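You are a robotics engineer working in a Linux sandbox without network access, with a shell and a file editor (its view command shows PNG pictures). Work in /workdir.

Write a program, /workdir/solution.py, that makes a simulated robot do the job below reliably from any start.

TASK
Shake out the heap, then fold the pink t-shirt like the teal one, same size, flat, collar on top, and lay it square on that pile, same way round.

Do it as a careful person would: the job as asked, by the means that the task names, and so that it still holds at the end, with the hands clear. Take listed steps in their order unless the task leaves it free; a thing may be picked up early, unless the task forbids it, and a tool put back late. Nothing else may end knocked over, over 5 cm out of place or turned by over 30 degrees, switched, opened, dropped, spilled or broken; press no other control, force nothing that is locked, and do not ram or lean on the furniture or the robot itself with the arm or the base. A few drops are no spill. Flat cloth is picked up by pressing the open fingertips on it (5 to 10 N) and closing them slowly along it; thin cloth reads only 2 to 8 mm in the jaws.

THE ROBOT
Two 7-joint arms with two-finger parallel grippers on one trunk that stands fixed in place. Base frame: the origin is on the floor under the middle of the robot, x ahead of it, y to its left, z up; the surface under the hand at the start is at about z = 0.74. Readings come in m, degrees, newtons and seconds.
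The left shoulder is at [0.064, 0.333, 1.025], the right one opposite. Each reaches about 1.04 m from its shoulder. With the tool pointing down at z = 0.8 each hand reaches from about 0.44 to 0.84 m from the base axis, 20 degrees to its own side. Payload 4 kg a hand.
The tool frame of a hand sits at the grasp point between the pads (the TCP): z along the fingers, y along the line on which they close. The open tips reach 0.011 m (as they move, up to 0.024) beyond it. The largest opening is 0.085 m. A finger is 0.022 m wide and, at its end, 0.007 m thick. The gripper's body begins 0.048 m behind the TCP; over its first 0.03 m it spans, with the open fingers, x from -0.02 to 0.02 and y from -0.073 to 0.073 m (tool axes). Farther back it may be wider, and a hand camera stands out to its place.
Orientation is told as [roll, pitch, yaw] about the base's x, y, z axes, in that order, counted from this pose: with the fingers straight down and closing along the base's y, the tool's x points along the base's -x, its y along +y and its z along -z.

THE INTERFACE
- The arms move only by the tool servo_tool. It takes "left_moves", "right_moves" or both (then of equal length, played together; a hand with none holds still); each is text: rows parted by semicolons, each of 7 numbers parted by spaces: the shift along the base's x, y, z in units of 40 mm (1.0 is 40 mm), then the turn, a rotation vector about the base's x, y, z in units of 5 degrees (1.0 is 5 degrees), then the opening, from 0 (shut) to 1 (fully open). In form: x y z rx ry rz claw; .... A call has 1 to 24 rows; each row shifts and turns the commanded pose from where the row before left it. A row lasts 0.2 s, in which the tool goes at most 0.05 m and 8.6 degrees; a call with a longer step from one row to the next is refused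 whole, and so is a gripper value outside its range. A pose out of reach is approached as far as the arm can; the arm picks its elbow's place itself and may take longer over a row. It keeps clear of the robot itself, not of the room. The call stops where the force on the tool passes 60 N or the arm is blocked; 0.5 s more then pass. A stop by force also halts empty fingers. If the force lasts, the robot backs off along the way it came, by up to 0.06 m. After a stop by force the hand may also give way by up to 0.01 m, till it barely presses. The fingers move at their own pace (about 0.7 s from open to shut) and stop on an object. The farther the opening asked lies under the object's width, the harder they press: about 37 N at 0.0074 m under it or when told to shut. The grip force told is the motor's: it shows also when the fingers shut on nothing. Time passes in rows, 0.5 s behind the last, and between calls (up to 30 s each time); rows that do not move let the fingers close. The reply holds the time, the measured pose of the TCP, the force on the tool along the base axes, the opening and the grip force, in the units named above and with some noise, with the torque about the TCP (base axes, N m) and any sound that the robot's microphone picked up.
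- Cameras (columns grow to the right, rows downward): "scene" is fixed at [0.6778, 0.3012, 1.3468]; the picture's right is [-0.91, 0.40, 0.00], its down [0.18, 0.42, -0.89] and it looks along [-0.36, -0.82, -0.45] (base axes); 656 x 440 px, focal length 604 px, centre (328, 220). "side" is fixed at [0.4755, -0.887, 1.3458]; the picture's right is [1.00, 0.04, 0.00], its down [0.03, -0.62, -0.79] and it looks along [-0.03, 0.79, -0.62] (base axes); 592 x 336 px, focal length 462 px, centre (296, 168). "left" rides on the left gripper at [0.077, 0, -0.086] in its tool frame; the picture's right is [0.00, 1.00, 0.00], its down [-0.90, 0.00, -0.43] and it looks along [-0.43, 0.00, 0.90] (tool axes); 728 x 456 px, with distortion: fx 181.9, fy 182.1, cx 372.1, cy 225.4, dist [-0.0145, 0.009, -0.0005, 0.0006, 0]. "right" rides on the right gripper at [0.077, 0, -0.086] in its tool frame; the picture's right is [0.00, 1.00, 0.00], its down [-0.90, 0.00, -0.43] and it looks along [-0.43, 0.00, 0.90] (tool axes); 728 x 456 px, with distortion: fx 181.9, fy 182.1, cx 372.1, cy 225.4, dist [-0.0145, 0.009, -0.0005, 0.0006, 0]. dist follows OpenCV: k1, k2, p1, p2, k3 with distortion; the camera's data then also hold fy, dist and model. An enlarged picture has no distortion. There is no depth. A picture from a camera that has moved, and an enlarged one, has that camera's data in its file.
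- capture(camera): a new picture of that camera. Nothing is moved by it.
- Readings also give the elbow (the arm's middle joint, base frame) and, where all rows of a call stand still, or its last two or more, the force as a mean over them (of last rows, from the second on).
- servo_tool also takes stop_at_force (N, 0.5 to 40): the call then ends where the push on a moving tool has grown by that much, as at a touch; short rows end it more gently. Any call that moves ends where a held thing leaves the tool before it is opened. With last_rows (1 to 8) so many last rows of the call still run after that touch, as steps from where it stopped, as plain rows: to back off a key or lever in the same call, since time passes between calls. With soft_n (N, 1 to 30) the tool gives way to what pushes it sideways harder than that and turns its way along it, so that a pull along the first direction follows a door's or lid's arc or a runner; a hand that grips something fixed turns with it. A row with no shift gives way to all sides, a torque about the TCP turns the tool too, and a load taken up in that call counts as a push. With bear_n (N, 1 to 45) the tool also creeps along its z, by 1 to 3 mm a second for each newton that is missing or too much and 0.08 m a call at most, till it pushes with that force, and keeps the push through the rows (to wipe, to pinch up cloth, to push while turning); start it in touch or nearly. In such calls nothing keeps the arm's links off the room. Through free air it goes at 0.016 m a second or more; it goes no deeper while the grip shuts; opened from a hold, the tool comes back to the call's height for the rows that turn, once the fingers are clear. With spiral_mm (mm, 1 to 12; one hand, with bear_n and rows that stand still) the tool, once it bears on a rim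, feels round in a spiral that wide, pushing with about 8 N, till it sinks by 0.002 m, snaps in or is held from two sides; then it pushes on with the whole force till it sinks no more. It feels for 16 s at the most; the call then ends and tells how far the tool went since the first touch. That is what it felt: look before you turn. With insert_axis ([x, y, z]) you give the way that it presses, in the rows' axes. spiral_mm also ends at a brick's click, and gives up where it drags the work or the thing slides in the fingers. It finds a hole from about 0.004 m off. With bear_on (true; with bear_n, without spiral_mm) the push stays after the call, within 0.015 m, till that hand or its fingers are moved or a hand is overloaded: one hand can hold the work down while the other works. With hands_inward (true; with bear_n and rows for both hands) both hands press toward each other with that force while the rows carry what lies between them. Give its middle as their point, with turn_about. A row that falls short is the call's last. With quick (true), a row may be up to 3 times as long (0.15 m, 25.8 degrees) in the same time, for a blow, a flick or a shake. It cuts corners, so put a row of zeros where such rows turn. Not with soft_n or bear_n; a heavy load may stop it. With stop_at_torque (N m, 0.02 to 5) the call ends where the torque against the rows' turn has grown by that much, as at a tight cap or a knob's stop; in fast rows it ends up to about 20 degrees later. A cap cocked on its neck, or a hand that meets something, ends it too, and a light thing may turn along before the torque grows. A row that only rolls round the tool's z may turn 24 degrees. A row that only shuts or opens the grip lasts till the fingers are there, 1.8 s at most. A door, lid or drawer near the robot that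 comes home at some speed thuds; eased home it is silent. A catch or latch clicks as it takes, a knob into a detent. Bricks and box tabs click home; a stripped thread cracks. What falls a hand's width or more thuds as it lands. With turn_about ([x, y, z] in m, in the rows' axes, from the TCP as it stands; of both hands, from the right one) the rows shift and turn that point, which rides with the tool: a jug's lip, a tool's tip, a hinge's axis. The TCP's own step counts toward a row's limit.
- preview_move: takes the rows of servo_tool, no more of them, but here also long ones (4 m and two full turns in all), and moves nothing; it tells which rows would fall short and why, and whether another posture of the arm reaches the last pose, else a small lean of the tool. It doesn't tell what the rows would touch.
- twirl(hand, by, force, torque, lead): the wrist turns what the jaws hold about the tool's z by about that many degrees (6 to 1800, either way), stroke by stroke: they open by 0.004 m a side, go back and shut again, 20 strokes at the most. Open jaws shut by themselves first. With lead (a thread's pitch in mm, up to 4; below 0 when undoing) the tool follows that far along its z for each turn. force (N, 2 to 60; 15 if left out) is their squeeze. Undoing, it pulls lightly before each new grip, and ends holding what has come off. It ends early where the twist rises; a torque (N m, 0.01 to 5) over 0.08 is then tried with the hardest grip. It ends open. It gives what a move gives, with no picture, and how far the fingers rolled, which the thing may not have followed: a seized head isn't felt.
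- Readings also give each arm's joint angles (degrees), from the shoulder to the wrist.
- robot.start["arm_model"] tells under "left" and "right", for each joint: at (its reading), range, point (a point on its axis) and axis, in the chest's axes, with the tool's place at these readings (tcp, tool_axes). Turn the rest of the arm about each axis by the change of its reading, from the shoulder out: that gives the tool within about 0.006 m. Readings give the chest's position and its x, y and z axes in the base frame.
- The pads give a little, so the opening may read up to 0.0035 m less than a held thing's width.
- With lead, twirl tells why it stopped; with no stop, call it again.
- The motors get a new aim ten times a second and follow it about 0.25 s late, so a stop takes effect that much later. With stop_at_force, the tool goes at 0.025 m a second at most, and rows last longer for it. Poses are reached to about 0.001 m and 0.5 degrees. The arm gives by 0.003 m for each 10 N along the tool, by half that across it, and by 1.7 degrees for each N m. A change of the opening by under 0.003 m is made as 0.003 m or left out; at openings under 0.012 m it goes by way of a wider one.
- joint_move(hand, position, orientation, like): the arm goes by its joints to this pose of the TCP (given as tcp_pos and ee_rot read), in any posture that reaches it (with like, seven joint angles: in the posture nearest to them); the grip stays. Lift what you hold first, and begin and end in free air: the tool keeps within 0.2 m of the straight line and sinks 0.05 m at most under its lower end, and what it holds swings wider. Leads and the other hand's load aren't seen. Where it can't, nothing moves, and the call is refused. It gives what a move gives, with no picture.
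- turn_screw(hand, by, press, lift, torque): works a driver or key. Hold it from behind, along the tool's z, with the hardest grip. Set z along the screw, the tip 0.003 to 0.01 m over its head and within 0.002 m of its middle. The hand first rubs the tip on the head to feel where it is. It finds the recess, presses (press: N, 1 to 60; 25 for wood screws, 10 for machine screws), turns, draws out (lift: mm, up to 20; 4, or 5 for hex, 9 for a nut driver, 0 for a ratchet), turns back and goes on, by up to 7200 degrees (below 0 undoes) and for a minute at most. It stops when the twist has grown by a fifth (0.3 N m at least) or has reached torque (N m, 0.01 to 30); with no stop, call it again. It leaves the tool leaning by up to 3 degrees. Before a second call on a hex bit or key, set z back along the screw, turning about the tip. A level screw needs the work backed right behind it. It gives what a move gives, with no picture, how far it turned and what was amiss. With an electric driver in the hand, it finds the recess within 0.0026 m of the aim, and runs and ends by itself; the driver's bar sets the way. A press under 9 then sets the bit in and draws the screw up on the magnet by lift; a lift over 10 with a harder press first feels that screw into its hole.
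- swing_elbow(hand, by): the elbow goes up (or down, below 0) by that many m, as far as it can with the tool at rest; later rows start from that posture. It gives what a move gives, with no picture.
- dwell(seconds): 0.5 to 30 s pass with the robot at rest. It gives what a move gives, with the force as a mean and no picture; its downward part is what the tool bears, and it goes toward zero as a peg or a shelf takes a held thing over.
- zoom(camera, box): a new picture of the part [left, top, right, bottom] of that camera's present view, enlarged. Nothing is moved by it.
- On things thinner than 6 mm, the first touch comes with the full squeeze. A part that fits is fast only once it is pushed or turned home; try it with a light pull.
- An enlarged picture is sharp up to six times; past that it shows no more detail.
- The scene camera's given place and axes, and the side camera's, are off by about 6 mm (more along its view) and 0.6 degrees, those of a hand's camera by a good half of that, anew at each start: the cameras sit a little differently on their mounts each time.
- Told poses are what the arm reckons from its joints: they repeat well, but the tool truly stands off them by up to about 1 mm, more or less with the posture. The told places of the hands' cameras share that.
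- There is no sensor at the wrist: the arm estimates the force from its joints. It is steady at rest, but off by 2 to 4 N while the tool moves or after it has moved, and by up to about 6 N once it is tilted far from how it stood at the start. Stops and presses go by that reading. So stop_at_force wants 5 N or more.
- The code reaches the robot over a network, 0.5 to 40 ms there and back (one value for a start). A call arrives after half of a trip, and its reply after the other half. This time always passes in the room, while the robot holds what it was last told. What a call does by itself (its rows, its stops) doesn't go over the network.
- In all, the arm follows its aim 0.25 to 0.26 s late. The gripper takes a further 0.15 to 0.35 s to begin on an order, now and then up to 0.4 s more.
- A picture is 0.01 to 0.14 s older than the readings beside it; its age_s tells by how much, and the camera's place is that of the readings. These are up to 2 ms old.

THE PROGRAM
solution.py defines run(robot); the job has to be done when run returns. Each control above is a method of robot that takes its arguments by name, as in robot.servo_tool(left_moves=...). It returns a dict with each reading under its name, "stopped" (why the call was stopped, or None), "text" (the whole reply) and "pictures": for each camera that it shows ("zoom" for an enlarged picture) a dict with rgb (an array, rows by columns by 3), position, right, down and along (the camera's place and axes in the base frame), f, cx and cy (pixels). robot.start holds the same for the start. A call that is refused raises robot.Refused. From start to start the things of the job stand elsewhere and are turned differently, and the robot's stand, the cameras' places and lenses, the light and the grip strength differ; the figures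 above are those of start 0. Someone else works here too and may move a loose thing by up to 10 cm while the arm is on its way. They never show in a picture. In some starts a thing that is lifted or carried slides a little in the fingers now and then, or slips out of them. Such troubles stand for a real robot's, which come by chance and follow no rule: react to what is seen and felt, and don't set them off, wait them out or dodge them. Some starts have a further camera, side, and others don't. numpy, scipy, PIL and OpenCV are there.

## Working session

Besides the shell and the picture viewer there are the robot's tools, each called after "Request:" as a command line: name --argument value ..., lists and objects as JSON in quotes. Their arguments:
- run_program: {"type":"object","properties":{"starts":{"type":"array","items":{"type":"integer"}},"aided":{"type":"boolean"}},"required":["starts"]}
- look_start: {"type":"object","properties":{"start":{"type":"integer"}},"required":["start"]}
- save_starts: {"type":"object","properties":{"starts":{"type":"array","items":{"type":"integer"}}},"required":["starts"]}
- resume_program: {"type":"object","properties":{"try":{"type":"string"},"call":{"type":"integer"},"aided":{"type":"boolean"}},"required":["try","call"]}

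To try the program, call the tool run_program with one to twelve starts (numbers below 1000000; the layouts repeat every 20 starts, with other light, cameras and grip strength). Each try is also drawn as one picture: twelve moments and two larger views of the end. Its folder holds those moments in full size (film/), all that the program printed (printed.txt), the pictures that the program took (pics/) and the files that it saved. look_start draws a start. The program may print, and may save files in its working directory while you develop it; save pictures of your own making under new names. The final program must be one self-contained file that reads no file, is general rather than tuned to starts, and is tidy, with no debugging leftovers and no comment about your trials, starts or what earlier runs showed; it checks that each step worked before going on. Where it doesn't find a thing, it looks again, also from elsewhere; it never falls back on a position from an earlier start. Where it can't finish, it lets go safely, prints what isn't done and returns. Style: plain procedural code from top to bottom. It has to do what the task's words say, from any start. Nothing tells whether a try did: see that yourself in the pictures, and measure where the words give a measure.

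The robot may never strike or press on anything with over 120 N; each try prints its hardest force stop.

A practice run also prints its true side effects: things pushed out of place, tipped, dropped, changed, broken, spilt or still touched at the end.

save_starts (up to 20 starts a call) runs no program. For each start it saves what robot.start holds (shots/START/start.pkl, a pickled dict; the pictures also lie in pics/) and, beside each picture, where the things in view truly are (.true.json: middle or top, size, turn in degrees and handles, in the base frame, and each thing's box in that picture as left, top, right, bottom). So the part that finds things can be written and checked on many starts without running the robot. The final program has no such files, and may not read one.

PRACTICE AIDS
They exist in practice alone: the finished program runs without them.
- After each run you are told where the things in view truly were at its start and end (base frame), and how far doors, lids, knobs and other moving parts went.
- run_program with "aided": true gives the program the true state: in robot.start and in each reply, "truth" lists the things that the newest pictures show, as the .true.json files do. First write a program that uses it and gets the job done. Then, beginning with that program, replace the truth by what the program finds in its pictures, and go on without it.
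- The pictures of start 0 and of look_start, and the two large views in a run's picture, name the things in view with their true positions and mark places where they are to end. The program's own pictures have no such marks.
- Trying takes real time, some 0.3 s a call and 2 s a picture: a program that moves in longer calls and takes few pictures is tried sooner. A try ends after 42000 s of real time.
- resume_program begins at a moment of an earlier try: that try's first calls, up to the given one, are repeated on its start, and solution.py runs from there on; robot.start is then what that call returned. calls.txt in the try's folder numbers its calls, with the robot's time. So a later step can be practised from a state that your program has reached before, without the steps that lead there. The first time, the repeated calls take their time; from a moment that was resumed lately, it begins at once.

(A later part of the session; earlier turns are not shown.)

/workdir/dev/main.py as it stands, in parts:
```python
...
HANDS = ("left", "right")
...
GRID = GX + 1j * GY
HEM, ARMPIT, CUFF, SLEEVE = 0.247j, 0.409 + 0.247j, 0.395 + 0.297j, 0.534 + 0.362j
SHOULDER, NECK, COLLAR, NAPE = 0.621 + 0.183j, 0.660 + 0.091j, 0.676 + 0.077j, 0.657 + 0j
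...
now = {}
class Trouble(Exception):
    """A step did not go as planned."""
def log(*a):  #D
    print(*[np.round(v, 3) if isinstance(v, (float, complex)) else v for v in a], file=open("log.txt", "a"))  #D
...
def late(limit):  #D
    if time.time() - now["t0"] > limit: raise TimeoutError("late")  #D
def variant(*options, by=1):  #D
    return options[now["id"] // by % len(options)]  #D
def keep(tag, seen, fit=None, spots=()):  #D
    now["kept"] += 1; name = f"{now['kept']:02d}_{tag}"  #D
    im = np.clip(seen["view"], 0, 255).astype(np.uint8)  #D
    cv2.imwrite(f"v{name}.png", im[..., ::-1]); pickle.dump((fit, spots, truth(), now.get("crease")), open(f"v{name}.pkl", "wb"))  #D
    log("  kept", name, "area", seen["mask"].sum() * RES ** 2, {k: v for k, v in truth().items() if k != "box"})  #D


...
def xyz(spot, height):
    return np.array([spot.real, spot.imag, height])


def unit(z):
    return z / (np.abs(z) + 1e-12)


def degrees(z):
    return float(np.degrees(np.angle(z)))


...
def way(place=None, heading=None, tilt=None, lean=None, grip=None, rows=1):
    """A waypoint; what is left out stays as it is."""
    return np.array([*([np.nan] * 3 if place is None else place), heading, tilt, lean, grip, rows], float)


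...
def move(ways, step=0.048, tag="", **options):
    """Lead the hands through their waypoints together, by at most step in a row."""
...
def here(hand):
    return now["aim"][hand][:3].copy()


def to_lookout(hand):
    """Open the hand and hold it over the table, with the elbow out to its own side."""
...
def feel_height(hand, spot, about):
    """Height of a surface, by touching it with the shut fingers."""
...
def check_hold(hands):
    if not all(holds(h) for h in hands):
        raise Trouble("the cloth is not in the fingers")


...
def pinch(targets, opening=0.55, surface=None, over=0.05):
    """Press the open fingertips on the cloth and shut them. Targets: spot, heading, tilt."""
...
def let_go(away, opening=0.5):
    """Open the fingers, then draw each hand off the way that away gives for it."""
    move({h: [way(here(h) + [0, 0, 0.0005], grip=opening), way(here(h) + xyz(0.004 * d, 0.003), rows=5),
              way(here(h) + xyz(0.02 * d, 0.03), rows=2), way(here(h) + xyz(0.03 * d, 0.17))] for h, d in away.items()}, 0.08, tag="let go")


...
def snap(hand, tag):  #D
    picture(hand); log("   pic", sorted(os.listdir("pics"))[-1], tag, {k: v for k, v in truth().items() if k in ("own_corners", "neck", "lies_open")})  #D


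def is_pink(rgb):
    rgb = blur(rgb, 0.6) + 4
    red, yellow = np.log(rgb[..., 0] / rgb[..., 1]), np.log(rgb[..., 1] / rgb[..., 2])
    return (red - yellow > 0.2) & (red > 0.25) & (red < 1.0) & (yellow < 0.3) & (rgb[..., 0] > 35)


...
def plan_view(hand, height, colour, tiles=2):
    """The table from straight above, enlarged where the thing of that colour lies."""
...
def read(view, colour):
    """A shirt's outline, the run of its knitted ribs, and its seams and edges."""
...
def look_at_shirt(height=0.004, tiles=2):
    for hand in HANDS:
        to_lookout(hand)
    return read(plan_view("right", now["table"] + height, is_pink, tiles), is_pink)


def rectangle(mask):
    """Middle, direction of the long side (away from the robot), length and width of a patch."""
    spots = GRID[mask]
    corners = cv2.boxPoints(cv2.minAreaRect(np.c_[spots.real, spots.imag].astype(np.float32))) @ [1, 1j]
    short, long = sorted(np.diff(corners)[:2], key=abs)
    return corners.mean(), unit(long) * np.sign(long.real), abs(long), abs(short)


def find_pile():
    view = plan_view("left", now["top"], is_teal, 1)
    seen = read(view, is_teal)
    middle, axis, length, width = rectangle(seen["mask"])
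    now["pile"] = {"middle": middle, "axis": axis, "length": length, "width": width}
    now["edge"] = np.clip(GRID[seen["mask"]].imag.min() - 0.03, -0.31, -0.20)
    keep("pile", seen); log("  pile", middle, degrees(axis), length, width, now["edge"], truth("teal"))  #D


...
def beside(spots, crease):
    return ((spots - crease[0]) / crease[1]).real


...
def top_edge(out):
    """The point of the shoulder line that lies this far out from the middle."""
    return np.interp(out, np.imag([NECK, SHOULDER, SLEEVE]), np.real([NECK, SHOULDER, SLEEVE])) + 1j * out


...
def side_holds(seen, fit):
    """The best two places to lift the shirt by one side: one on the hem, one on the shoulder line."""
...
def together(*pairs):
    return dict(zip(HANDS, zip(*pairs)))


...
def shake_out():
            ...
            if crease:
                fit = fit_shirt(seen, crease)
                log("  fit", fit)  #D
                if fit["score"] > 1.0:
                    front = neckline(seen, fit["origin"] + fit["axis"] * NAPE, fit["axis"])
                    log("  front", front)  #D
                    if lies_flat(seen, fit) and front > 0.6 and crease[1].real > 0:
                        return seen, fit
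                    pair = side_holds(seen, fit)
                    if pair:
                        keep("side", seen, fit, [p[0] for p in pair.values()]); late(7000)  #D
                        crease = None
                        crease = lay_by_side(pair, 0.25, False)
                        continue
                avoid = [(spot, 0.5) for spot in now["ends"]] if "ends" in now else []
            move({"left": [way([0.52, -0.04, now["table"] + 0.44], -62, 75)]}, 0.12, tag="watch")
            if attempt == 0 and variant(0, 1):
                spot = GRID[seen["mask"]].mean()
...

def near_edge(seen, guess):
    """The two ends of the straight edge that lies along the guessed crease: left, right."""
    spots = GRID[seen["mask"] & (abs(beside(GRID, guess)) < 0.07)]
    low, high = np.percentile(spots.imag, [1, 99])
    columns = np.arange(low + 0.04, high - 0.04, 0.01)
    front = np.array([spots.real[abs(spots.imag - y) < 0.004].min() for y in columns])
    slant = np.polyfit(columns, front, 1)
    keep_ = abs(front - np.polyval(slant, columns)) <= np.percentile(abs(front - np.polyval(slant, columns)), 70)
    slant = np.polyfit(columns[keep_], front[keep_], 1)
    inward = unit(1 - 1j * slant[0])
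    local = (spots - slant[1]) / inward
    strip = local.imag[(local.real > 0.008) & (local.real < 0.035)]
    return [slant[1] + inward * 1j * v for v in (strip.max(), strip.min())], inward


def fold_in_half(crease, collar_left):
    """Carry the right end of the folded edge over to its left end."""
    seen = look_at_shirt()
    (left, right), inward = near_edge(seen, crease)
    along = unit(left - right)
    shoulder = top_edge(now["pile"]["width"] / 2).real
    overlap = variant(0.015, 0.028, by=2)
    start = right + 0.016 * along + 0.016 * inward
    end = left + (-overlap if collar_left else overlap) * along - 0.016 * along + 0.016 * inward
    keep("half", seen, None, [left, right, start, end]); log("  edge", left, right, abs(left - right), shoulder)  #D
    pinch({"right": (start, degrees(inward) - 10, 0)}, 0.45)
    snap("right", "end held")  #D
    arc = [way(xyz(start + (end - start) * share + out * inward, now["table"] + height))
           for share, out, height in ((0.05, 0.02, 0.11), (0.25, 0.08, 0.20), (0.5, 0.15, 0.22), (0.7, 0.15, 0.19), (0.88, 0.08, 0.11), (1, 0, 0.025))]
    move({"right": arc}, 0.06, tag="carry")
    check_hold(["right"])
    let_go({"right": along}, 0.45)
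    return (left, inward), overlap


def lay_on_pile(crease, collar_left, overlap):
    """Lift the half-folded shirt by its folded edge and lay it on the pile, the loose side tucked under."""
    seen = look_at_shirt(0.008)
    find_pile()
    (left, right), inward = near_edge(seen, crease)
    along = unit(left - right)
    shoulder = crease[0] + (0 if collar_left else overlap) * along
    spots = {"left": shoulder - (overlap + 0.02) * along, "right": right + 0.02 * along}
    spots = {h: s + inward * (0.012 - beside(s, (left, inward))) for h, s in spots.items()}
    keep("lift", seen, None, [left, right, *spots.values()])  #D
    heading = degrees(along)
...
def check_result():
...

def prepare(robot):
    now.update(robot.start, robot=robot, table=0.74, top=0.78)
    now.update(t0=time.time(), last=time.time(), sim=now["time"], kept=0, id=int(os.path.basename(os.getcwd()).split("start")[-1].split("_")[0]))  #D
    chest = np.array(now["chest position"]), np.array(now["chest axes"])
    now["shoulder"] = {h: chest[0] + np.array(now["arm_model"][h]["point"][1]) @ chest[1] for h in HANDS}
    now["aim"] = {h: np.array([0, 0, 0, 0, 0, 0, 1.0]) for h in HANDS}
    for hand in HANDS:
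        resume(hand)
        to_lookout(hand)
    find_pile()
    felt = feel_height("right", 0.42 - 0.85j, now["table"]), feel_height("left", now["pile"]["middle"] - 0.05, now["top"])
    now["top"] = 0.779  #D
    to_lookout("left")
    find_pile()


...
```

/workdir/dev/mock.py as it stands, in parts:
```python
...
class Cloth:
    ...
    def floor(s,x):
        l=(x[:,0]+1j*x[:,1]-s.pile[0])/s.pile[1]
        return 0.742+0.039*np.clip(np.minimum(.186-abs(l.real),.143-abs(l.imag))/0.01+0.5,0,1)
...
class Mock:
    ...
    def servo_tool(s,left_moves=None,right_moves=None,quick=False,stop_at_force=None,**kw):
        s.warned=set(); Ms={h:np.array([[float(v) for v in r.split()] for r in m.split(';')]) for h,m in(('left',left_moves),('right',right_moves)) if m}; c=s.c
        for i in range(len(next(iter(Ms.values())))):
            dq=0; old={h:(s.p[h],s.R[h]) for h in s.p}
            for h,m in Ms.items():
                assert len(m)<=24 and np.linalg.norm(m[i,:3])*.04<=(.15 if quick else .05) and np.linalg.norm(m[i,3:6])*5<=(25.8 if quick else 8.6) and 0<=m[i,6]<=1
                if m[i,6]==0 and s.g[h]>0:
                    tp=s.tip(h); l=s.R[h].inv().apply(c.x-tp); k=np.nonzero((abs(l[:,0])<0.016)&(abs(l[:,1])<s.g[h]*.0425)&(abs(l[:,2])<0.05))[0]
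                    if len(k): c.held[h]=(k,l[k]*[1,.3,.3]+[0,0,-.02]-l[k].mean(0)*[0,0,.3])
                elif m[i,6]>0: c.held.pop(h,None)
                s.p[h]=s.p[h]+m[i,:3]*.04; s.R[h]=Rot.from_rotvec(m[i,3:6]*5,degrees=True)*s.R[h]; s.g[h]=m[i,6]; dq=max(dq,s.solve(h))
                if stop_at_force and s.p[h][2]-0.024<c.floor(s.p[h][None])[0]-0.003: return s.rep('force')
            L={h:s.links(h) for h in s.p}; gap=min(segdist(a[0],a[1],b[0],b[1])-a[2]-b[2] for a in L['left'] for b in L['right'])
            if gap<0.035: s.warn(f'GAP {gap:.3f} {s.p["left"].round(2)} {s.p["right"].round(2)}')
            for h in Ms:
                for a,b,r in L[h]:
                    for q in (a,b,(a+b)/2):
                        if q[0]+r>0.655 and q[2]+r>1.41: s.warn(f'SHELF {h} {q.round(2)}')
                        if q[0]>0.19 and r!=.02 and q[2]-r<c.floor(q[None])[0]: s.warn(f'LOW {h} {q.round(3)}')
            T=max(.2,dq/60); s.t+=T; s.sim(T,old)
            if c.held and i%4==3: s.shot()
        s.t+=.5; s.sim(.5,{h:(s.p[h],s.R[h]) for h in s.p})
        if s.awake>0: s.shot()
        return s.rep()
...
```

View /workdir/view/a.png

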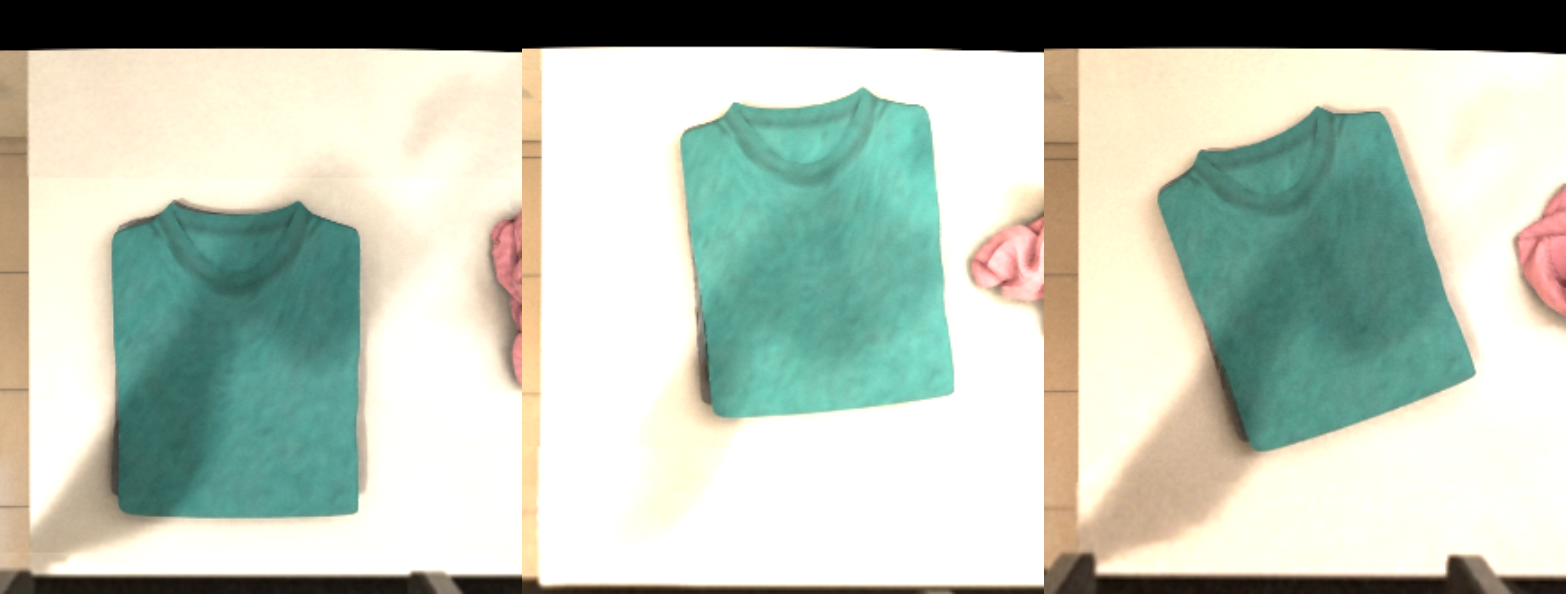

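```bash
cd /workdir; python3 - <<'EOF'
s=open('dev/main.py').read()
a=s.index("def near_edge"); b=s.index("def fold_in_half")
s=s[:a]+'''def near_edge(seen, guess):
    """The straight edge that lies along the guessed crease: its two ends and the way inward from it."""
    spots = (GRID[seen["mask"]] - guess[0]) / guess[1]
    spots = spots[abs(spots.real) < 0.07]
    if len(spots) < 1000:
        raise Trouble("the folded edge is not where it was laid")
    low, high = np.percentile(spots.imag, [1, 99])
    columns = np.arange(low + 0.03, high - 0.03, 0.01)
    front = np.array([spots.real[abs(spots.imag - y) < 0.004].min(initial=0.07) for y in columns])
    off = abs(front - np.polyval(np.polyfit(columns, front, 1), columns))
    slant, shift = np.polyfit(columns[off <= np.percentile(off, 70)], front[off <= np.percentile(off, 70)], 1)
    inward = unit(1 - 1j * slant)
    local = (spots - shift) / inward
    strip = local.imag[(local.real > 0.008) & (local.real < 0.03)]
    return [guess[0] + guess[1] * (shift + inward * 1j * v) for v in (strip.max(), strip.min())], guess[1] * inward


'''+s[b:]
a=s.index("def lay_on_pile"); b=s.index("def prepare")
s=s[:a]+'''def hold_edge(centre, direction, span, height, leans, tilts):
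    """Waypoints for both hands on a level edge, the left one ahead in that direction."""
    return [way(xyz(centre + k * span / 2 * direction, height), degrees(direction), tilt, lean)
            for k, tilt, lean in zip((1, -1), tilts, leans)]


def lift_package(crease, collar_left, overlap):
    """Lift the half-folded shirt by both ends of its folded edge. Returns the span and the shirt's length."""
    seen = look_at_shirt(0.008)
    find_pile()
    (left, right), inward = near_edge(seen, crease)
    along = unit(left - right)
    shoulder = crease[0] + (0 if collar_left else overlap) * along
    spots = {"left": shoulder - (overlap + 0.02) * along, "right": right + 0.02 * along}
    spots = {h: s + inward * (0.012 - beside(s, (left, inward))) for h, s in spots.items()}
    keep("lift", seen, None, [left, right, *spots.values()])  #D
    heading = degrees(along)
    pinch({"left": (spots["left"], heading - 12, 0), "right": (spots["right"], heading, 0)}, variant(0.5, 0.65, by=4))
    snap("left", "edge held"); snap("right", "edge held")  #D
    span = abs(spots["left"] - spots["right"]) + 0.003
    pile, table = now["pile"], now["table"]
    length = abs(shoulder - right) + COLLAR.real - top_edge(pile["width"] / 2).real
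    log("  package", length, span, "collar left", collar_left)  #D
    centre = np.mean(list(spots.values()))
    high = table + SLEEVE.imag + pile["width"] / 2 + 0.07
    move(together(hold_edge(centre + 0.05 * inward, along, span, table + 0.15, (0, 0), (-10, 0)),
                  hold_edge(centre + 0.08 * inward, along, span, high, (-30, -30), (-35, 0)),
                  hold_edge(centre + 0.02 * inward, along, span, high - 0.03, (-30, -30), (-35, 0)),
                  hold_edge(centre + 0.09 * inward, along, span, high, (-30, -30), (-35, 0))), 0.1, tag="lift")
    snaps("lifted")  #D
    move(together(hold_edge((centre + pile["middle"]) / 2 + 0.04, unit(along + pile["axis"]), span, high, (-50, -10), (10, 20))), 0.08, tag="turn")
    check_hold(HANDS)
    return span, 0.02 + span / 2 - length / 2


def lay_on_pile(span, side, trim):
    """Lay the hanging shirt on the pile in a zigzag: first its loose side, then the front over that."""
    pile, top = now["pile"], now["top"]
    axis, width = pile["axis"], pile["width"]
    across, middle = side * 1j * axis, pile["middle"] + axis * trim["along"]
    loose = SLEEVE.imag - width / 2
    spare = variant(0.0, 0.03) if now.get("lays", 0) < 2 else variant(0.03, 0.0)
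    now["lays"] = now.get("lays", 0) + 1; log("  lay", trim, "spare", spare)  #D

    def hold(out, height, leans, tilts):
        return hold_edge(middle + across * out, axis, span, top + height, leans, tilts)

    fold = trim["loose"] - width / 2
    final = -25 if side > 0 else 10
    move(together(hold(fold + loose, width + loose + 0.005, (-40, 25), (55, 20)),
                  hold(fold + loose, width + loose, (-40, 25), (55, 20))), 0.06, tag="over pile")
    snaps("over pile")  #D
    move(together(hold(fold - spare, width - spare + 0.005, (-30, 15), (30, 0)),
                  hold(fold - spare, width - spare, (-30, 15), (30, 0))), tag="flap")
    snaps("flap")  #D
    move(together(hold(trim["held"] + width / 2 - 0.012, 0.028, (final, final / 2), (0, -3))), tag="panel")
    snaps("panel")  #D
    check_hold(HANDS)
    grips = [complex(*here(h)[:2]) for h in HANDS]
    let_go({h: across for h in HANDS}, 0.45)
    return grips


def inspect(side):
    """How far the shirt's edges lie beyond those of the pile: collar end, near end, held side, loose side."""
    for hand in HANDS[::-1]:
        to_lookout(hand)
    seen = read(plan_view("left", now["top"] + 0.006, is_pink, 2), is_pink)
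    pile = now["pile"]
    spots = (GRID[seen["mask"]] - pile["middle"]) / pile["axis"]
    along, across = spots.real, side * spots.imag
    beyond = np.array([np.percentile(v, 99.5) for v in (along, -along, across, -across)])
    beyond -= np.repeat([pile["length"], pile["width"]], 2) / 2
    keep("result", seen); log("  result", beyond, rectangle(seen["mask"]), pile); snaps("result")  #D
    print("result", np.round(beyond, 3))  #D
    return seen, beyond


def lift_again(seen, grips, side):
    """Take the shirt off the pile by the edge that was held last."""
    axis = now["pile"]["axis"]
    ends, inward = near_edge(seen, (grips[0], -side * 1j * axis))
    spots = [s + inward * (0.012 - beside(s, (ends[0], inward))) for s in grips]
    pinch({h: (spot, degrees(axis), 0) for h, spot in zip(HANDS, spots)}, variant(0.5, 0.65, by=4), now["top"])
    snaps("again")  #D
    span, centre = abs(spots[0] - spots[1]) + 0.003, np.mean(spots)
    move(together(hold_edge(centre + 0.2 * inward, axis, span, now["top"] + 0.27, (-30, 15), (30, 0)),
                  hold_edge(centre + 0.1 * inward, axis, span, now["top"] + 0.53, (-40, 25), (55, 20))), 0.08, tag="lift again")
    check_hold(HANDS)
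    return span


'''+s[b:]
s=s.replace('''        lay_on_pile(crease, collar_left, overlap)
        check_result()
''','''        span, along = lift_package(crease, collar_left, overlap)
        side, trim = -1 if collar_left else 1, {"along": along, "held": 0, "loose": 0}
        for attempt in range(3):
            grips = lay_on_pile(span, side, trim)
            seen, beyond = inspect(side)
            if attempt == 2: break
            late(9500)  #D
            fix = np.clip([beyond[1] / 2 - beyond[0] / 2, -beyond[2], beyond[3]], -0.03, 0.03)
            trim = {name: trim[name] + step for name, step in zip(trim, fix)}
            span = lift_again(seen, grips, side)
''')
s=s.replace('''def is_pink(rgb):''','''def snaps(tag):  #D
    for c in now["robot"].start["pictures"]: snap(c, tag)  #D


def is_pink(rgb):''')
s=s.replace('plan_view("left", now["top"], is_teal, 1)','plan_view("left", now["top"] - 0.016, is_teal, 1)')
s=s.replace('''    felt = feel_height("right", 0.42 - 0.85j, now["table"]), feel_height("left", now["pile"]["middle"] - 0.05, now["top"])
    now["top"] = 0.779  #D
''','''    now["table"] = feel_height("right", 0.42 - 0.85j, now["table"])
    now["top"] = feel_height("left", now["pile"]["middle"] - 0.05, now["table"] + 0.04)
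''')
s=s.replace('''                    pair = side_holds(seen, fit)
''','''                    if time.time() - now["t0"] > 5000 and crease[1].real > 0 and fit["score"] > 1.3: log("  FORCED"); return seen, fit  #D
                    pair = side_holds(seen, fit)
''')
open('dev/main.py','w').write(s)
m=open('dev/mock.py').read()
m=m.replace("<c.floor(s.p[h][None])[0]-0.003","<c.floor(s.p[h][None])[0]-0.001")
open('dev/mock.py','w').write(m)
EOF
(timeout 570 python3 dev/mock.py 13 flatL > /tmp/m0.txt 2>&1 &  timeout 570 python3 dev/mock.py 12 flatR > /tmp/m1.txt 2>&1; wait); cat /tmp/m0.txt /tmp/m1.txt; python3 dev/draw.py 6 /tmp/mock/flatL_start13 /tmp/mock/flatR_start12
```

```text
pile ((0.582-0.086j), np.complex128(0.9945218953682733+0.10452846326765347j))
2.6352203142214803 True 0.9375
  t=66 SHELF left [ 0.64 -0.07  1.4 ]
  t=71 GAP 0.034 [ 0.7  -0.18  0.85] [ 0.43 -0.21  0.85]
  t=72 GAP 0.020 [ 0.7  -0.21  0.82] [ 0.43 -0.24  0.83]
result [-0.047 -0.014  0.004 -0.015]
  t=82 GAP 0.035 [ 0.71 -0.22  0.83] [ 0.43 -0.25  0.82]
  t=82 GAP 0.034 [ 0.71 -0.22  0.81] [ 0.43 -0.25  0.81]
  t=83 GAP 0.034 [ 0.71 -0.22  0.8 ] [ 0.43 -0.25  0.8 ]
  t=87 SHELF left [ 0.65 -0.04  1.4 ]
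  t=88 SHELF left [ 0.67 -0.05  1.39]
  t=93 GAP 0.033 [ 0.71 -0.17  0.85] [ 0.44 -0.2   0.85]
  t=94 GAP 0.019 [ 0.72 -0.21  0.82] [ 0.45 -0.24  0.83]
result [-0.035 -0.02   0.004 -0.006]
  t=108 SHELF left [ 0.66 -0.04  1.4 ]
  t=109 SHELF left [ 0.67 -0.04  1.39]
  t=114 GAP 0.034 [ 0.72 -0.17  0.85] [ 0.45 -0.2   0.86]
  t=115 GAP 0.019 [ 0.72 -0.2   0.82] [ 0.45 -0.24  0.83]
result [-0.025 -0.039 -0.004  0.006]
T 122.42620363043946 real 126.77144742012024
pile ((0.455-0.013j), np.complex128(1+0j))
2.664274557286827 True 0.9375
  t=30 SHELF right [ 0.61 -0.58  1.38]
result [-0.044 -0.006  0.032 -0.018]
result [-0.06   0.022 -0.02   0.004]
result [-0.028  0.004 -0.    -0.   ]
T 123.5287155439109 real 124.57639813423157
```

View /workdir/view/a.png

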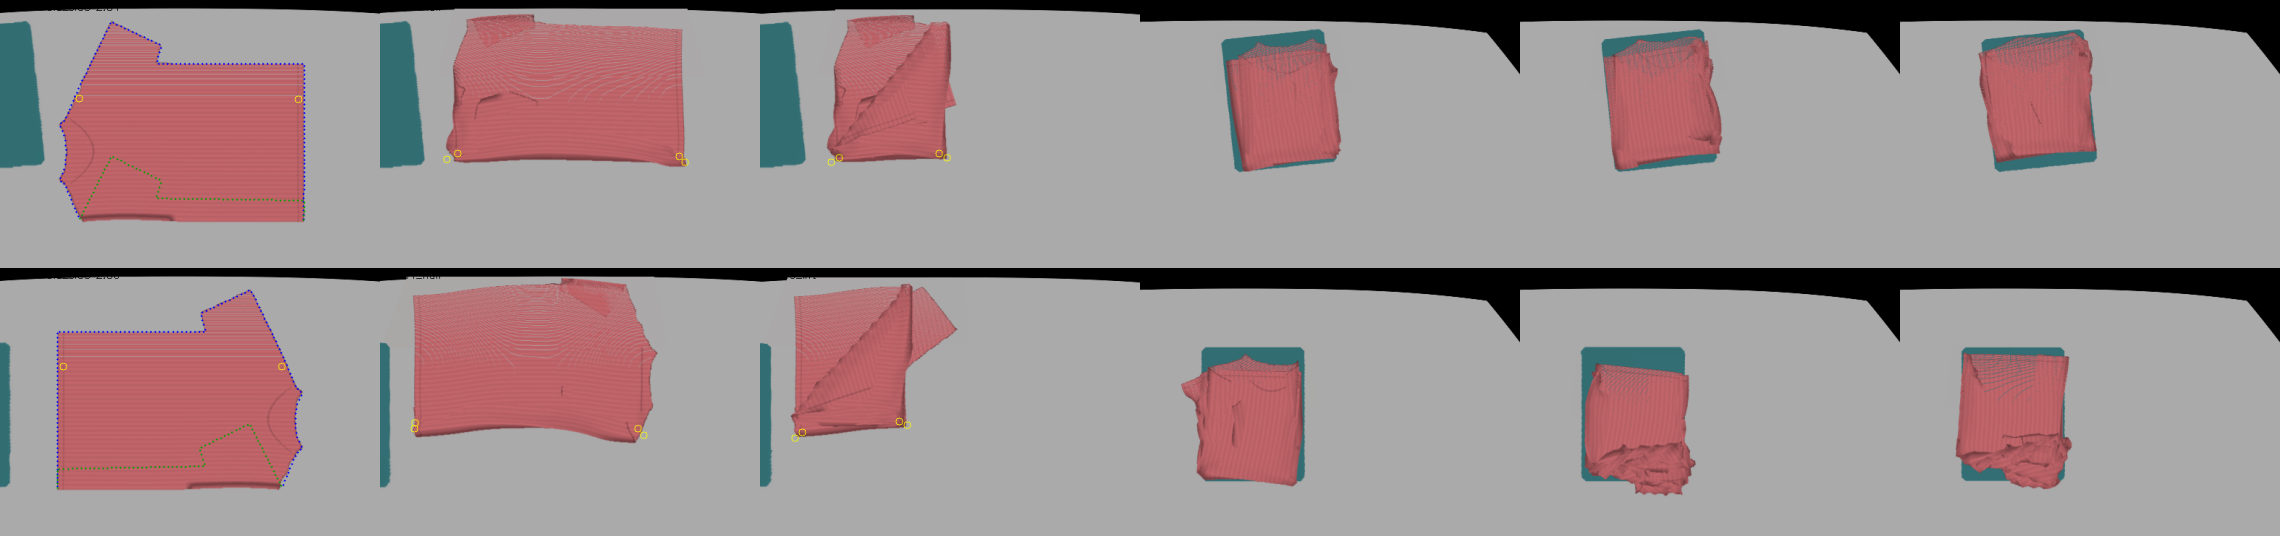

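```bash
cd /workdir; python3 - <<'EOF'
s=open('dev/main.py').read()
s=s.replace("(-40, 25), (55, 20))","(-50, 25), (65, 20))")
s=s.replace("    final = -25 if side > 0 else 10\n","    final = (-25, -12) if side > 0 else (-5, 22)\n").replace("(final, final / 2), (0, -3)","final, (0, -3)")
s=s.replace("span, high, (-50, -10), (10, 20))","span, high, (-55, -10), (25, 20))")
s=s.replace('''    pinch({h: (spot, degrees(axis), 0) for h, spot in zip(HANDS, spots)}''','''    pinch({h: (spot, degrees(axis), 0) for h, spot in zip(HANDS, spots)}''')
open('dev/main.py','w').write(s)
EOF
(timeout 570 python3 dev/mock.py 13 flatL > /tmp/m0.txt 2>&1 &  timeout 570 python3 dev/mock.py 3 heap > /tmp/m1.txt 2>&1; wait); cat /tmp/m0.txt /tmp/m1.txt; grep -h TROUBLE /tmp/mock/heap_start3/log.txt; cp dev/main.py solution.py; cp dev/main.py dev/main_r1.py
```

```text
pile ((0.582-0.086j), np.complex128(0.9945218953682733+0.10452846326765347j))
2.6352203142214803 True 0.9375
  t=67 GAP 0.032 [ 0.68 -0.14  1.3 ] [ 0.42 -0.18  1.31]
result [-0.049 -0.013  0.002 -0.015]
  t=82 GAP 0.032 [ 0.71 -0.22  0.9 ] [ 0.43 -0.24  0.9 ]
  t=83 GAP 0.030 [ 0.71 -0.22  0.81] [ 0.43 -0.24  0.81]
  t=83 GAP 0.030 [ 0.71 -0.22  0.8 ] [ 0.43 -0.24  0.8 ]
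  t=87 GAP 0.032 [ 0.69 -0.11  1.31] [ 0.42 -0.16  1.33]
  t=88 GAP 0.032 [ 0.7  -0.12  1.3 ] [ 0.43 -0.16  1.31]
result [-0.04  -0.02  -0.    -0.012]
  t=103 GAP 0.033 [ 0.73 -0.21  0.9 ] [ 0.45 -0.24  0.9 ]
  t=104 GAP 0.030 [ 0.73 -0.21  0.81] [ 0.45 -0.24  0.81]
  t=105 GAP 0.030 [ 0.73 -0.21  0.8 ] [ 0.45 -0.24  0.8 ]
  t=109 GAP 0.032 [ 0.7  -0.11  1.31] [ 0.43 -0.15  1.33]
  t=109 GAP 0.032 [ 0.7  -0.11  1.3 ] [ 0.44 -0.15  1.31]
result [-0.034 -0.026  0.005  0.022]
T 122.6907263867307 real 108.72465252876282
pile ((0.526-0.01j), np.complex128(0.9702957262759965-0.24192189559966773j))
  t=74 IK right 0.031 [ 0.35 -0.81  1.11] [-173.  -24.  -93.  103.  -54.   38.   42.]
  t=77 IK right 0.233 [ 0.66 -0.81  0.78] [-173.  -87.  -88.   74. -109.   72.   48.]
  t=225 GAP 0.031 [0.62 0.04 1.3 ] [0.37 0.09 1.31]
  t=232 GAP 0.035 [0.66 0.13 0.86] [0.4  0.19 0.86]
result [-0.078  0.038  0.002 -0.014]
  t=241 GAP 0.017 [0.66 0.11 0.9 ] [0.4  0.16 0.9 ]
  t=247 GAP 0.032 [0.62 0.01 1.31] [0.37 0.06 1.33]
  t=248 GAP 0.032 [0.65 0.02 1.3 ] [0.39 0.06 1.31]
  t=253 GAP 0.035 [0.69 0.1  0.83] [0.42 0.16 0.83]
  t=254 GAP 0.034 [0.69 0.1  0.83] [0.42 0.16 0.83]
result [-0.049  0.024 -0.001  0.002]
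  t=264 GAP -0.020 [0.69 0.08 0.9 ] [0.42 0.16 0.9 ]
  t=264 GAP 0.003 [0.69 0.08 0.83] [0.42 0.16 0.83]
  t=265 GAP 0.008 [0.69 0.08 0.81] [0.42 0.16 0.81]
  t=266 GAP 0.013 [0.69 0.08 0.8 ] [0.42 0.16 0.8 ]
  t=269 GAP 0.032 [0.65 0.   1.31] [0.38 0.05 1.33]
  t=270 GAP 0.032 [0.68 0.01 1.3 ] [0.42 0.06 1.31]
  t=275 GAP 0.014 [0.72 0.09 0.83] [0.45 0.15 0.83]
  t=276 GAP 0.014 [0.72 0.09 0.83] [0.45 0.15 0.83]
result [-0.016  0.007  0.034 -0.004]
T 283.7339361337799 real 212.89619755744934
```

```bash
cd /workdir; grep -v "^ *pic" /tmp/mock/heap_start3/log.txt | cut -c1-130 | grep -A1 "^\[" | grep -v "^--" | paste - - | awk '{$1=$1};1' | sed -n 14,40p | cut -c1-170; grep "r:" /tmp/mock/heap_start3/log.txt | sed -n 12,32p | cut -c1-130; echo; grep -v "^ *pic" runs/005_start7/log.txt | grep "^\[\|  r:" | cut -c1-150 | sed -n 1,60p
```

```text
[lookout] real 0 sim 21.1 (+2.0) r:[ 0.418 -0.62 1.24 ] F[0. 0. 0.] w0.0 g0 q[-64, 29, -56, 42, 25, 114, 24] [0. 5. 0.]
[ 1r] real 0 sim 21.8 (+0.7) r:[ 0.418 -0.62 1.24 ] F[0. 0. 0.] w0.085 g0 q[-64, 29, -56, 42, 25, 114, 24] [0. 5. 0.]
[watch 5r] real 1 sim 25.7 (+4.0) l:[ 0.511 -0.023 1.186] F[0. 0. 0.] w0.085 g0 q[-25, 14, -49, 114, -101, 34, 127] [-62. 75. 0.]
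[heap 10r] real 0 sim 28.2 (+2.5) r:[ 0.553 -0.439 0.795] F[0. 0. 0.] w0.068 g0 q[-36, 51, -40, 92, 39, 52, -30] [-12. 0. 0.]
[shut 8r] real 4 sim 30.3 (+2.1) r:[ 0.553 -0.439 0.799] F[0. 0. 0.] w0.005 g0 q[-36, 50, -40, 92, 38, 52, -30] [-12. 0. 0.]
[hang 16r] real 8 sim 36.0 (+5.7) r:[ 0.525 -0.514 1.472] F[0. 0. 0.] w0.005 g0 q[-77, 5, -64, 47, 9, 76, -3] [-21. 55. 0.]
[bundle 10r] real 6 sim 39.0 (+3.0) r:[ 0.497 -0.752 0.82 ] F[0. 0. 0.] w0.005 g0 q[-63, 52, -35, 80, 37, 49, -26] [-43. 10. 0.]
[let go 10r] real 1 sim 41.5 (+2.5) r:[ 0.497 -0.782 0.99 ] F[0. 0. 0.] w0.07650000000000001 g0 q[-64, 45, -41, 60, 30, 74, -15] [-43. 10. 0.]
[lookout] real 0 sim 43.5 (+2.0) l:[0.438 0. 1.19 ] F[0. 0. 0.] w0.085 g0 q[27, 29, -37, 46, 22, 106, -53] [0. 5. 0.]
[lookout] real 0 sim 45.5 (+2.0) r:[ 0.418 -0.62 1.24 ] F[0. 0. 0.] w0.07650000000000001 g0 q[-64, 29, -56, 42, 25, 114, 24] [0. 5. 0.]
[ 1r] real 0 sim 46.2 (+0.7) r:[ 0.418 -0.62 1.24 ] F[0. 0. 0.] w0.085 g0 q[-64, 29, -56, 42, 25, 114, 24] [0. 5. 0.]
[watch 5r] real 1 sim 50.2 (+4.0) l:[ 0.511 -0.023 1.186] F[0. 0. 0.] w0.085 g0 q[-25, 14, -49, 114, -101, 34, 127] [-62. 75. 0.]
[over 6r] real 0 sim 52.6 (+2.4) r:[ 0.468 -0.449 0.788] F[0. 0. 0.] w0.04675000000000001 g0 q[-37, 41, -30, 109, 33, 38, -74] [-60. 0. 0.]
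[down 2r] real 0 sim 53.5 (+0.9) r:[ 0.468 -0.449 0.76 ] F[0. 0. 0.] w0.04675000000000001 g0 q[-35, 44, -27, 110, 35, 34, -76] [-60. 0. 0.]
[shut 8r] real 4 sim 55.6 (+2.1) r:[ 0.468 -0.449 0.764] F[0. 0. 0.] w0.005 g0 q[-35, 44, -28, 110, 35, 35, -75] [-60. 0. 0.]
[hang 18r] real 11 sim 63.0 (+7.4) r:[ 0.522 -0.513 1.606] F[0. 0. 0.] w0.005 g0 q[-75, 6, -67, 35, 15, 70, -4] [-21. 73. 0.]
[drag 7r] real 6 sim 66.4 (+3.3) r:[ 0.516 -0.53 1.225] F[0. 0. 0.] w0.005 g0 q[-98, -14, -55, 99, -34, 43, 31] [-23. 50. 0.]
[over 3r] real 2 sim 67.8 (+1.4) l:[ 0.495 -0.318 0.791] F[0. 0. 0.] w0.0425 g0 q[51, 70, -8, 37, 0, 58, 27] [-80. 18. 0.]
[down 2r] real 1 sim 68.7 (+0.9) l:[ 0.495 -0.318 0.763] F[0. 0. 0.] w0.0425 g0 q[51, 72, -8, 37, 0, 56, 28] [-80. 17. 0.]
[shut 8r] real 3 sim 70.8 (+2.1) l:[ 0.495 -0.318 0.767] F[ 0. -0. 0.] w0.005 g0 q[51, 72, -8, 37, 0, 56, 28] [-80. 17. 0.]
[spread 6r] real 3 sim 72.8 (+1.9) l:[ 0.354 -0.231 1.352] F[-0. -4. -0.] w0.005 g0 q[53, 11, -7, 62, -7, 52, 10] [-68. 55. 0.]
[lay 11r] real 6 sim 76.6 (+3.9) l:[ 0.663 -0.239 0.783] F[-0. -3. -0.] w0.005 g0 q[44, 68, 2, 47, -3, 35, 2] [-44. 30. 0.]
[let go 10r] real 1 sim 79.1 (+2.5) l:[ 0.692 -0.238 0.952] F[0. 0. 0.] w0.0425 g0 q[42, 59, 1, 36, -3, 50, 3] [-44. 34. 0.]
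[lookout] real 0 sim 81.1 (+2.0) l:[0.438 0. 1.19 ] F[0. 0. 0.] w0.0425 g0 q[27, 29, -37, 46, 22, 106, -53] [0. 5. 0.]
[ 1r] real 0 sim 81.8 (+0.7) l:[0.438 0. 1.19 ] F[0. 0. 0.] w0.085 g0 q[27, 29, -37, 46, 22, 106, -53] [0. 5. 0.]
[lookout] real 0 sim 83.8 (+2.0) r:[ 0.418 -0.62 1.24 ] F[0. 0. 0.] w0.0425 g0 q[-64, 29, -56, 42, 25, 114, 24] [0. 5. 0.]
[ 1r] real 0 sim 84.5 (+0.7) r:[ 0.418 -0.62 1.24 ] F[0. 0. 0.] w0.085 g0 q[-64, 29, -56, 42, 25, 114, 24] [0. 5. 0.]
     r:[ 0.497 -0.782  0.99 ] F[0. 0. 0.] w0.07650000000000001 g0 q[-64, 45, -41, 60, 30, 74, -15] [-43.  10.   0.]
     r:[ 0.418 -0.62   1.24 ] F[0. 0. 0.] w0.07650000000000001 g0 q[-64, 29, -56, 42, 25, 114, 24] [0. 5. 0.]
     r:[ 0.418 -0.62   1.24 ] F[0. 0. 0.] w0.085 g0 q[-64, 29, -56, 42, 25, 114, 24] [0. 5. 0.]
     r:[ 0.468 -0.449  0.788] F[0. 0. 0.] w0.04675000000000001 g0 q[-37, 41, -30, 109, 33, 38, -74] [-60.   0.   0.]
     r:[ 0.468 -0.449  0.76 ] F[0. 0. 0.] w0.04675000000000001 g0 q[-35, 44, -27, 110, 35, 34, -76] [-60.   0.   0.]
     r:[ 0.468 -0.449  0.764] F[0. 0. 0.] w0.005 g0 q[-35, 44, -28, 110, 35, 35, -75] [-60.   0.   0.]
     r:[ 0.522 -0.513  1.606] F[0. 0. 0.] w0.005 g0 q[-75, 6, -67, 35, 15, 70, -4] [-21.  73.   0.]
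     r:[ 0.516 -0.53   1.225] F[0. 0. 0.] w0.005 g0 q[-98, -14, -55, 99, -34, 43, 31] [-23.  50.   0.] 
     r:[ 0.354 -0.813  1.352] F[0. 4. 0.] w0.005 g0 q[-167, -14, -90, 71, -19, 54, 5] [-68.  55.   0.]
     r:[ 0.662 -0.814  0.783] F[0. 3. 0.] w0.005 g0 q[-173, -86, -89, 74, -109, 71, 48] [-38.  30.   0.]
     r:[ 0.692 -0.814  0.953] F[0. 0. 0.] w0.0425 g0 q[-173, -71, -86, 61, -93, 78, 37] [-38.  30.   0.]
     r:[ 0.418 -0.62   1.24 ] F[0. 0. 0.] w0.0425 g0 q[-64, 29, -56, 42, 25, 114, 24] [0. 5. 0.]
     r:[ 0.418 -0.62   1.24 ] F[0. 0. 0.] w0.085 g0 q[-64, 29, -56, 42, 25, 114, 24] [0. 5. 0.]
     r:[ 0.514 -0.821  0.788] F[0. 0. 0.] w0.04675000000000001 g0 q[-61, 70, -45, 47, 43, 75, 37] [8. 0. 0.]
     r:[ 0.514 -0.821  0.76 ] F[0. 0. 0.] w0.04675000000000001 g0 q[-61, 72, -44, 48, 44, 73, 36] [8. 0. 0.]
     r:[ 0.514 -0.821  0.764] F[0. 0. 0.] w0.005 g0 q[-61, 72, -45, 48, 44, 73, 36] [8. 0. 0.]
     r:[ 0.522 -0.513  1.606] F[0. 0. 0.] w0.005 g0 q[-73, 5, -64, 35, 13, 70, -4] [-21.  73.   0.]
     r:[ 0.516 -0.53   1.373] F[0. 0. 0.] w0.005 g0 q[-96, -6, -60, 68, -15, 65, 11] [-23.  50.   0.] 
     r:[ 0.354 -0.961  1.352] F[-0.   5.2  0. ] w0.005 g0 q[-83, 25, -40, 48, 32, 59, -17] [-68.  55.   0.]
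     r:[ 0.663 -0.951  0.782] F[-0.   3.1  0. ] w0.005 g0 q[-54, 77, -34, 34, 42, 44, -15] [-46.  32.   0.]
     r:[ 0.691 -0.949  0.951] F[0. 0. 0.] w0.0425 g0 q[-53, 65, -35, 34, 42, 47, -16] [-45.  40.   0.]

[jmove] real 19 sim 7.7 (+7.7)  
[jmove] real 20 sim 15.8 (+8.1)  
     r:[0.5003, -0.6001, 1.0998] [0.0, 9.9, 150.0] F[0.9, 0.3, 0.7] w0.0851 g0.1 q[-30, 21, 3, 72, -2, 78, 3]
[down 6r] real 58 sim 17.6 (+1.8)  
     r:[0.5749, -0.4088, 0.801] [-0.1, -0.2, 171.5] F[0.5, 0.8, 3.6] w0.068 g0.6 q[-12, 44, -5, 89, 4, 47, -3]
[shut 1r] real 308 sim 20.5 (+2.9)  
     r:[0.5749, -0.4098, 0.8015] [0.1, 0.3, 171.6] F[0.4, 0.0, 4.2] w0.0084 g37.8 q[-12, 44, -5, 90, 5, 46, -3]
[lift 6r] real 145 sim 22.3 (+1.8)  
     r:[0.5191, -0.6002, 1.4204] [0.2, 49.8, 149.9] F[1.9, -0.8, -1.2] w0.0081 g36.3 q[-28, 5, 4, 51, -1, 74, 1]
[shake 5r] real 225 sim 25.4 (+3.1)  
     r:[0.5208, -0.6005, 1.4192] [0.2, 49.9, 150.0] F[1.7, -0.5, -2.1] w0.0081 g36.1 q[-28, 5, 3, 51, -1, 74, 1]
[lay1 11r] real 288 sim 29.0 (+3.6)  
     r:[0.5008, -0.4215, 0.821] [-0.1, 10.1, 168.4] F[0.4, -0.6, 0.7] w0.0076 g33.7 q[-12, 31, 0, 114, -1, 24, 2]
[open 1r] real 112 sim 31.3 (+2.3)  
     r:[0.5003, -0.4201, 0.8201] [-0.1, 10.0, 168.7] F[0.5, -0.7, 1.8] w0.0851 g0.1 q[-12, 31, 0, 114, -1, 24, 2]
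[up 2r] real 50 sim 32.4 (+1.1)  
     r:[0.5, -0.4203, 1.0195] [-0.1, 10.2, 168.7] F[1.5, -1.1, 0.2] w0.0851 g0.1 q[-11, 14, 1, 97, -1, 60, 1]
[look 3r] real 16 sim 35.5 (+3.1)  
     r:[0.5003, -0.6492, 1.1997] [-0.1, 5.0, 179.8] F[0.3, 1.1, 0.8] w0.0851 g0.1 q[-36, 35, 6, 29, -7, 112, 38] 
[ 3r] real 12 sim 37.8 (+2.3)  
[P1 over 7r] real 5 sim 40.0 (+2.2)  
     r:[0.5043, -0.8267, 0.7879] [0.0, 0.1, 77.2] F[0.8, 0.2, 2.3] w0.0512 g0.4 q[-40, 64, 23, 50, -22, 70, -44]
[P1 down 2r] real 26 sim 40.9 (+0.9)  
     r:[0.5048, -0.8254, 0.763] [-0.1, 0.2, 77.5] F[1.1, 0.5, 6.8] w0.0515 g0.8 q[-40, 66, 23, 51, -22, 67, -44]
[P1 shut 3r] real 245 sim 44.9 (+4.0)  
     r:[0.5071, -0.8262, 0.7662] [-0.5, 0.4, 77.7] F[1.8, 0.6, 10.1] w0.0036 g39.7 q[-40, 65, 23, 51, -22, 67, -43]
[lift 10r] real 212 sim 47.8 (+2.9)  
     r:[0.5202, -0.4184, 1.7216] [179.4, 87.2, -20.5] F[3.4, -1.8, -1.9] w0.0031 g39.8 q[-6, 0, -11, 34, 30, 57, -16]
[dwell] real 48 sim 48.8 (+1.0)  
     r:[0.5216, -0.4197, 1.7201] [180.0, 87.1, -20.2] F[2.3, -1.6, -1.8] w0.0031 g40.3 q[-6, -1, -11, 35, 30, 56, -17]
[drag 9r] real 151 sim 52.3 (+3.5)  
     r:[0.5209, -0.6111, 1.222] [0.3, 49.9, 148.8] F[1.1, -1.1, -0.3] w0.0031 g39.6 q[-17, -2, 14, 96, 1, 36, -1] 
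[P2 over 3r] real 81 sim 54.0 (+1.7)  
[P2 down 2r] real 43 sim 54.9 (+0.9)  
[P2 shut 3r] real 278 sim 59.4 (+4.5)  
[spread 7r] real 156 sim 62.3 (+2.9)  
     r:[0.4208, -0.924, 1.3996] [-0.3, 59.8, 120.8] F[2.4, -0.4, 0.0] w0.0031 g39.6 q[-46, 20, 24, 45, -15, 56, 7]
[stretch 2r] real 62 sim 63.2 (+0.9)  
     r:[0.4215, -0.9736, 1.3993] [-0.5, 59.7, 120.7] F[2.9, 1.8, -0.3] w0.0031 g39.6 q[-54, 29, 22, 31, -21, 62, 8] 
[back 2r] real 90 sim 64.2 (+1.0)  
     r:[0.279, -0.9726, 1.4007] [0.0, 60.5, 108.5] F[3.8, 1.2, -0.5] w0.0031 g39.8 q[-55, 17, 27, 50, -15, 54, 7]
[fling 10r] real 265 sim 67.7 (+3.5)  
     r:[0.2717, -0.9751, 0.7904] [0.0, 10.1, 107.8] F[0.1, 1.3, 0.9] w0.0031 g39.6 q[-64, 58, 19, 64, -20, 51, 12]
[open 1r] real 86 sim 70.0 (+2.3)  
     r:[0.2704, -0.974, 0.7901] [0.0, 10.0, 108.0] F[0.2, 0.1, 1.3] w0.0507 g0.0 q[-64, 58, 19, 64, -20, 51, 12]
[up 4r] real 14 sim 71.4 (+1.4)  
     r:[0.2496, -0.9748, 0.9904] [0.0, 10.2, 107.8] F[2.2, -0.1, 1.8] w0.0507 g0.1 q[-66, 47, 21, 48, -17, 77, 10]
[look 4r] real 6 sim 73.7 (+2.3)  
     r:[0.5004, -0.6504, 1.2] [0.0, 5.0, 179.9] F[0.7, -0.7, 0.7] w0.0851 g0.1 q[-37, 35, 4, 29, -6, 112, 38] 
[pair over 6r] real 63 sim 76.7 (+3.0)  
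     r:[0.5944, -0.64, 0.7873] [0.2, 0.1, 174.4] F[0.8, -0.3, 1.1] w0.0507 g0.1 q[-27, 56, 6, 66, -6, 59, 28]
[pair down 2r] real 48 sim 77.6 (+0.9)  
     r:[0.5947, -0.6404, 0.7629] [0.2, 0.1, 174.4] F[1.1, 0.1, 5.2] w0.0512 g0.4 q[-27, 58, 6, 66, -6, 56, 28]
[pair shut 3r] real 230 sim 80.9 (+3.3)  
     r:[0.5952, -0.6409, 0.7661] [0.3, 0.5, 174.0] F[0.1, 0.2, 8.7] w0.0036 g40.0 q[-27, 58, 6, 66, -6, 56, 28]
[lift 11r] real 221 sim 83.9 (+3.0)  
     r:[0.4202, -0.6956, 1.5021] [-0.6, 60.1, 134.0] F[3.5, -1.0, -0.7] w0.0036 g39.6 q[-26, 1, 21, 47, -2, 72, 1]
[shake 5r] real 132 sim 85.9 (+2.0)  
     r:[0.4175, -0.6948, 1.5048] [-0.2, 60.3, 134.2] F[-0.3, 0.0, 1.6] w0.0036 g40.0 q[-28, 1, 19, 46, -1, 72, 1]
[back 2r] real 99 sim 87.6 (+1.7)  
```

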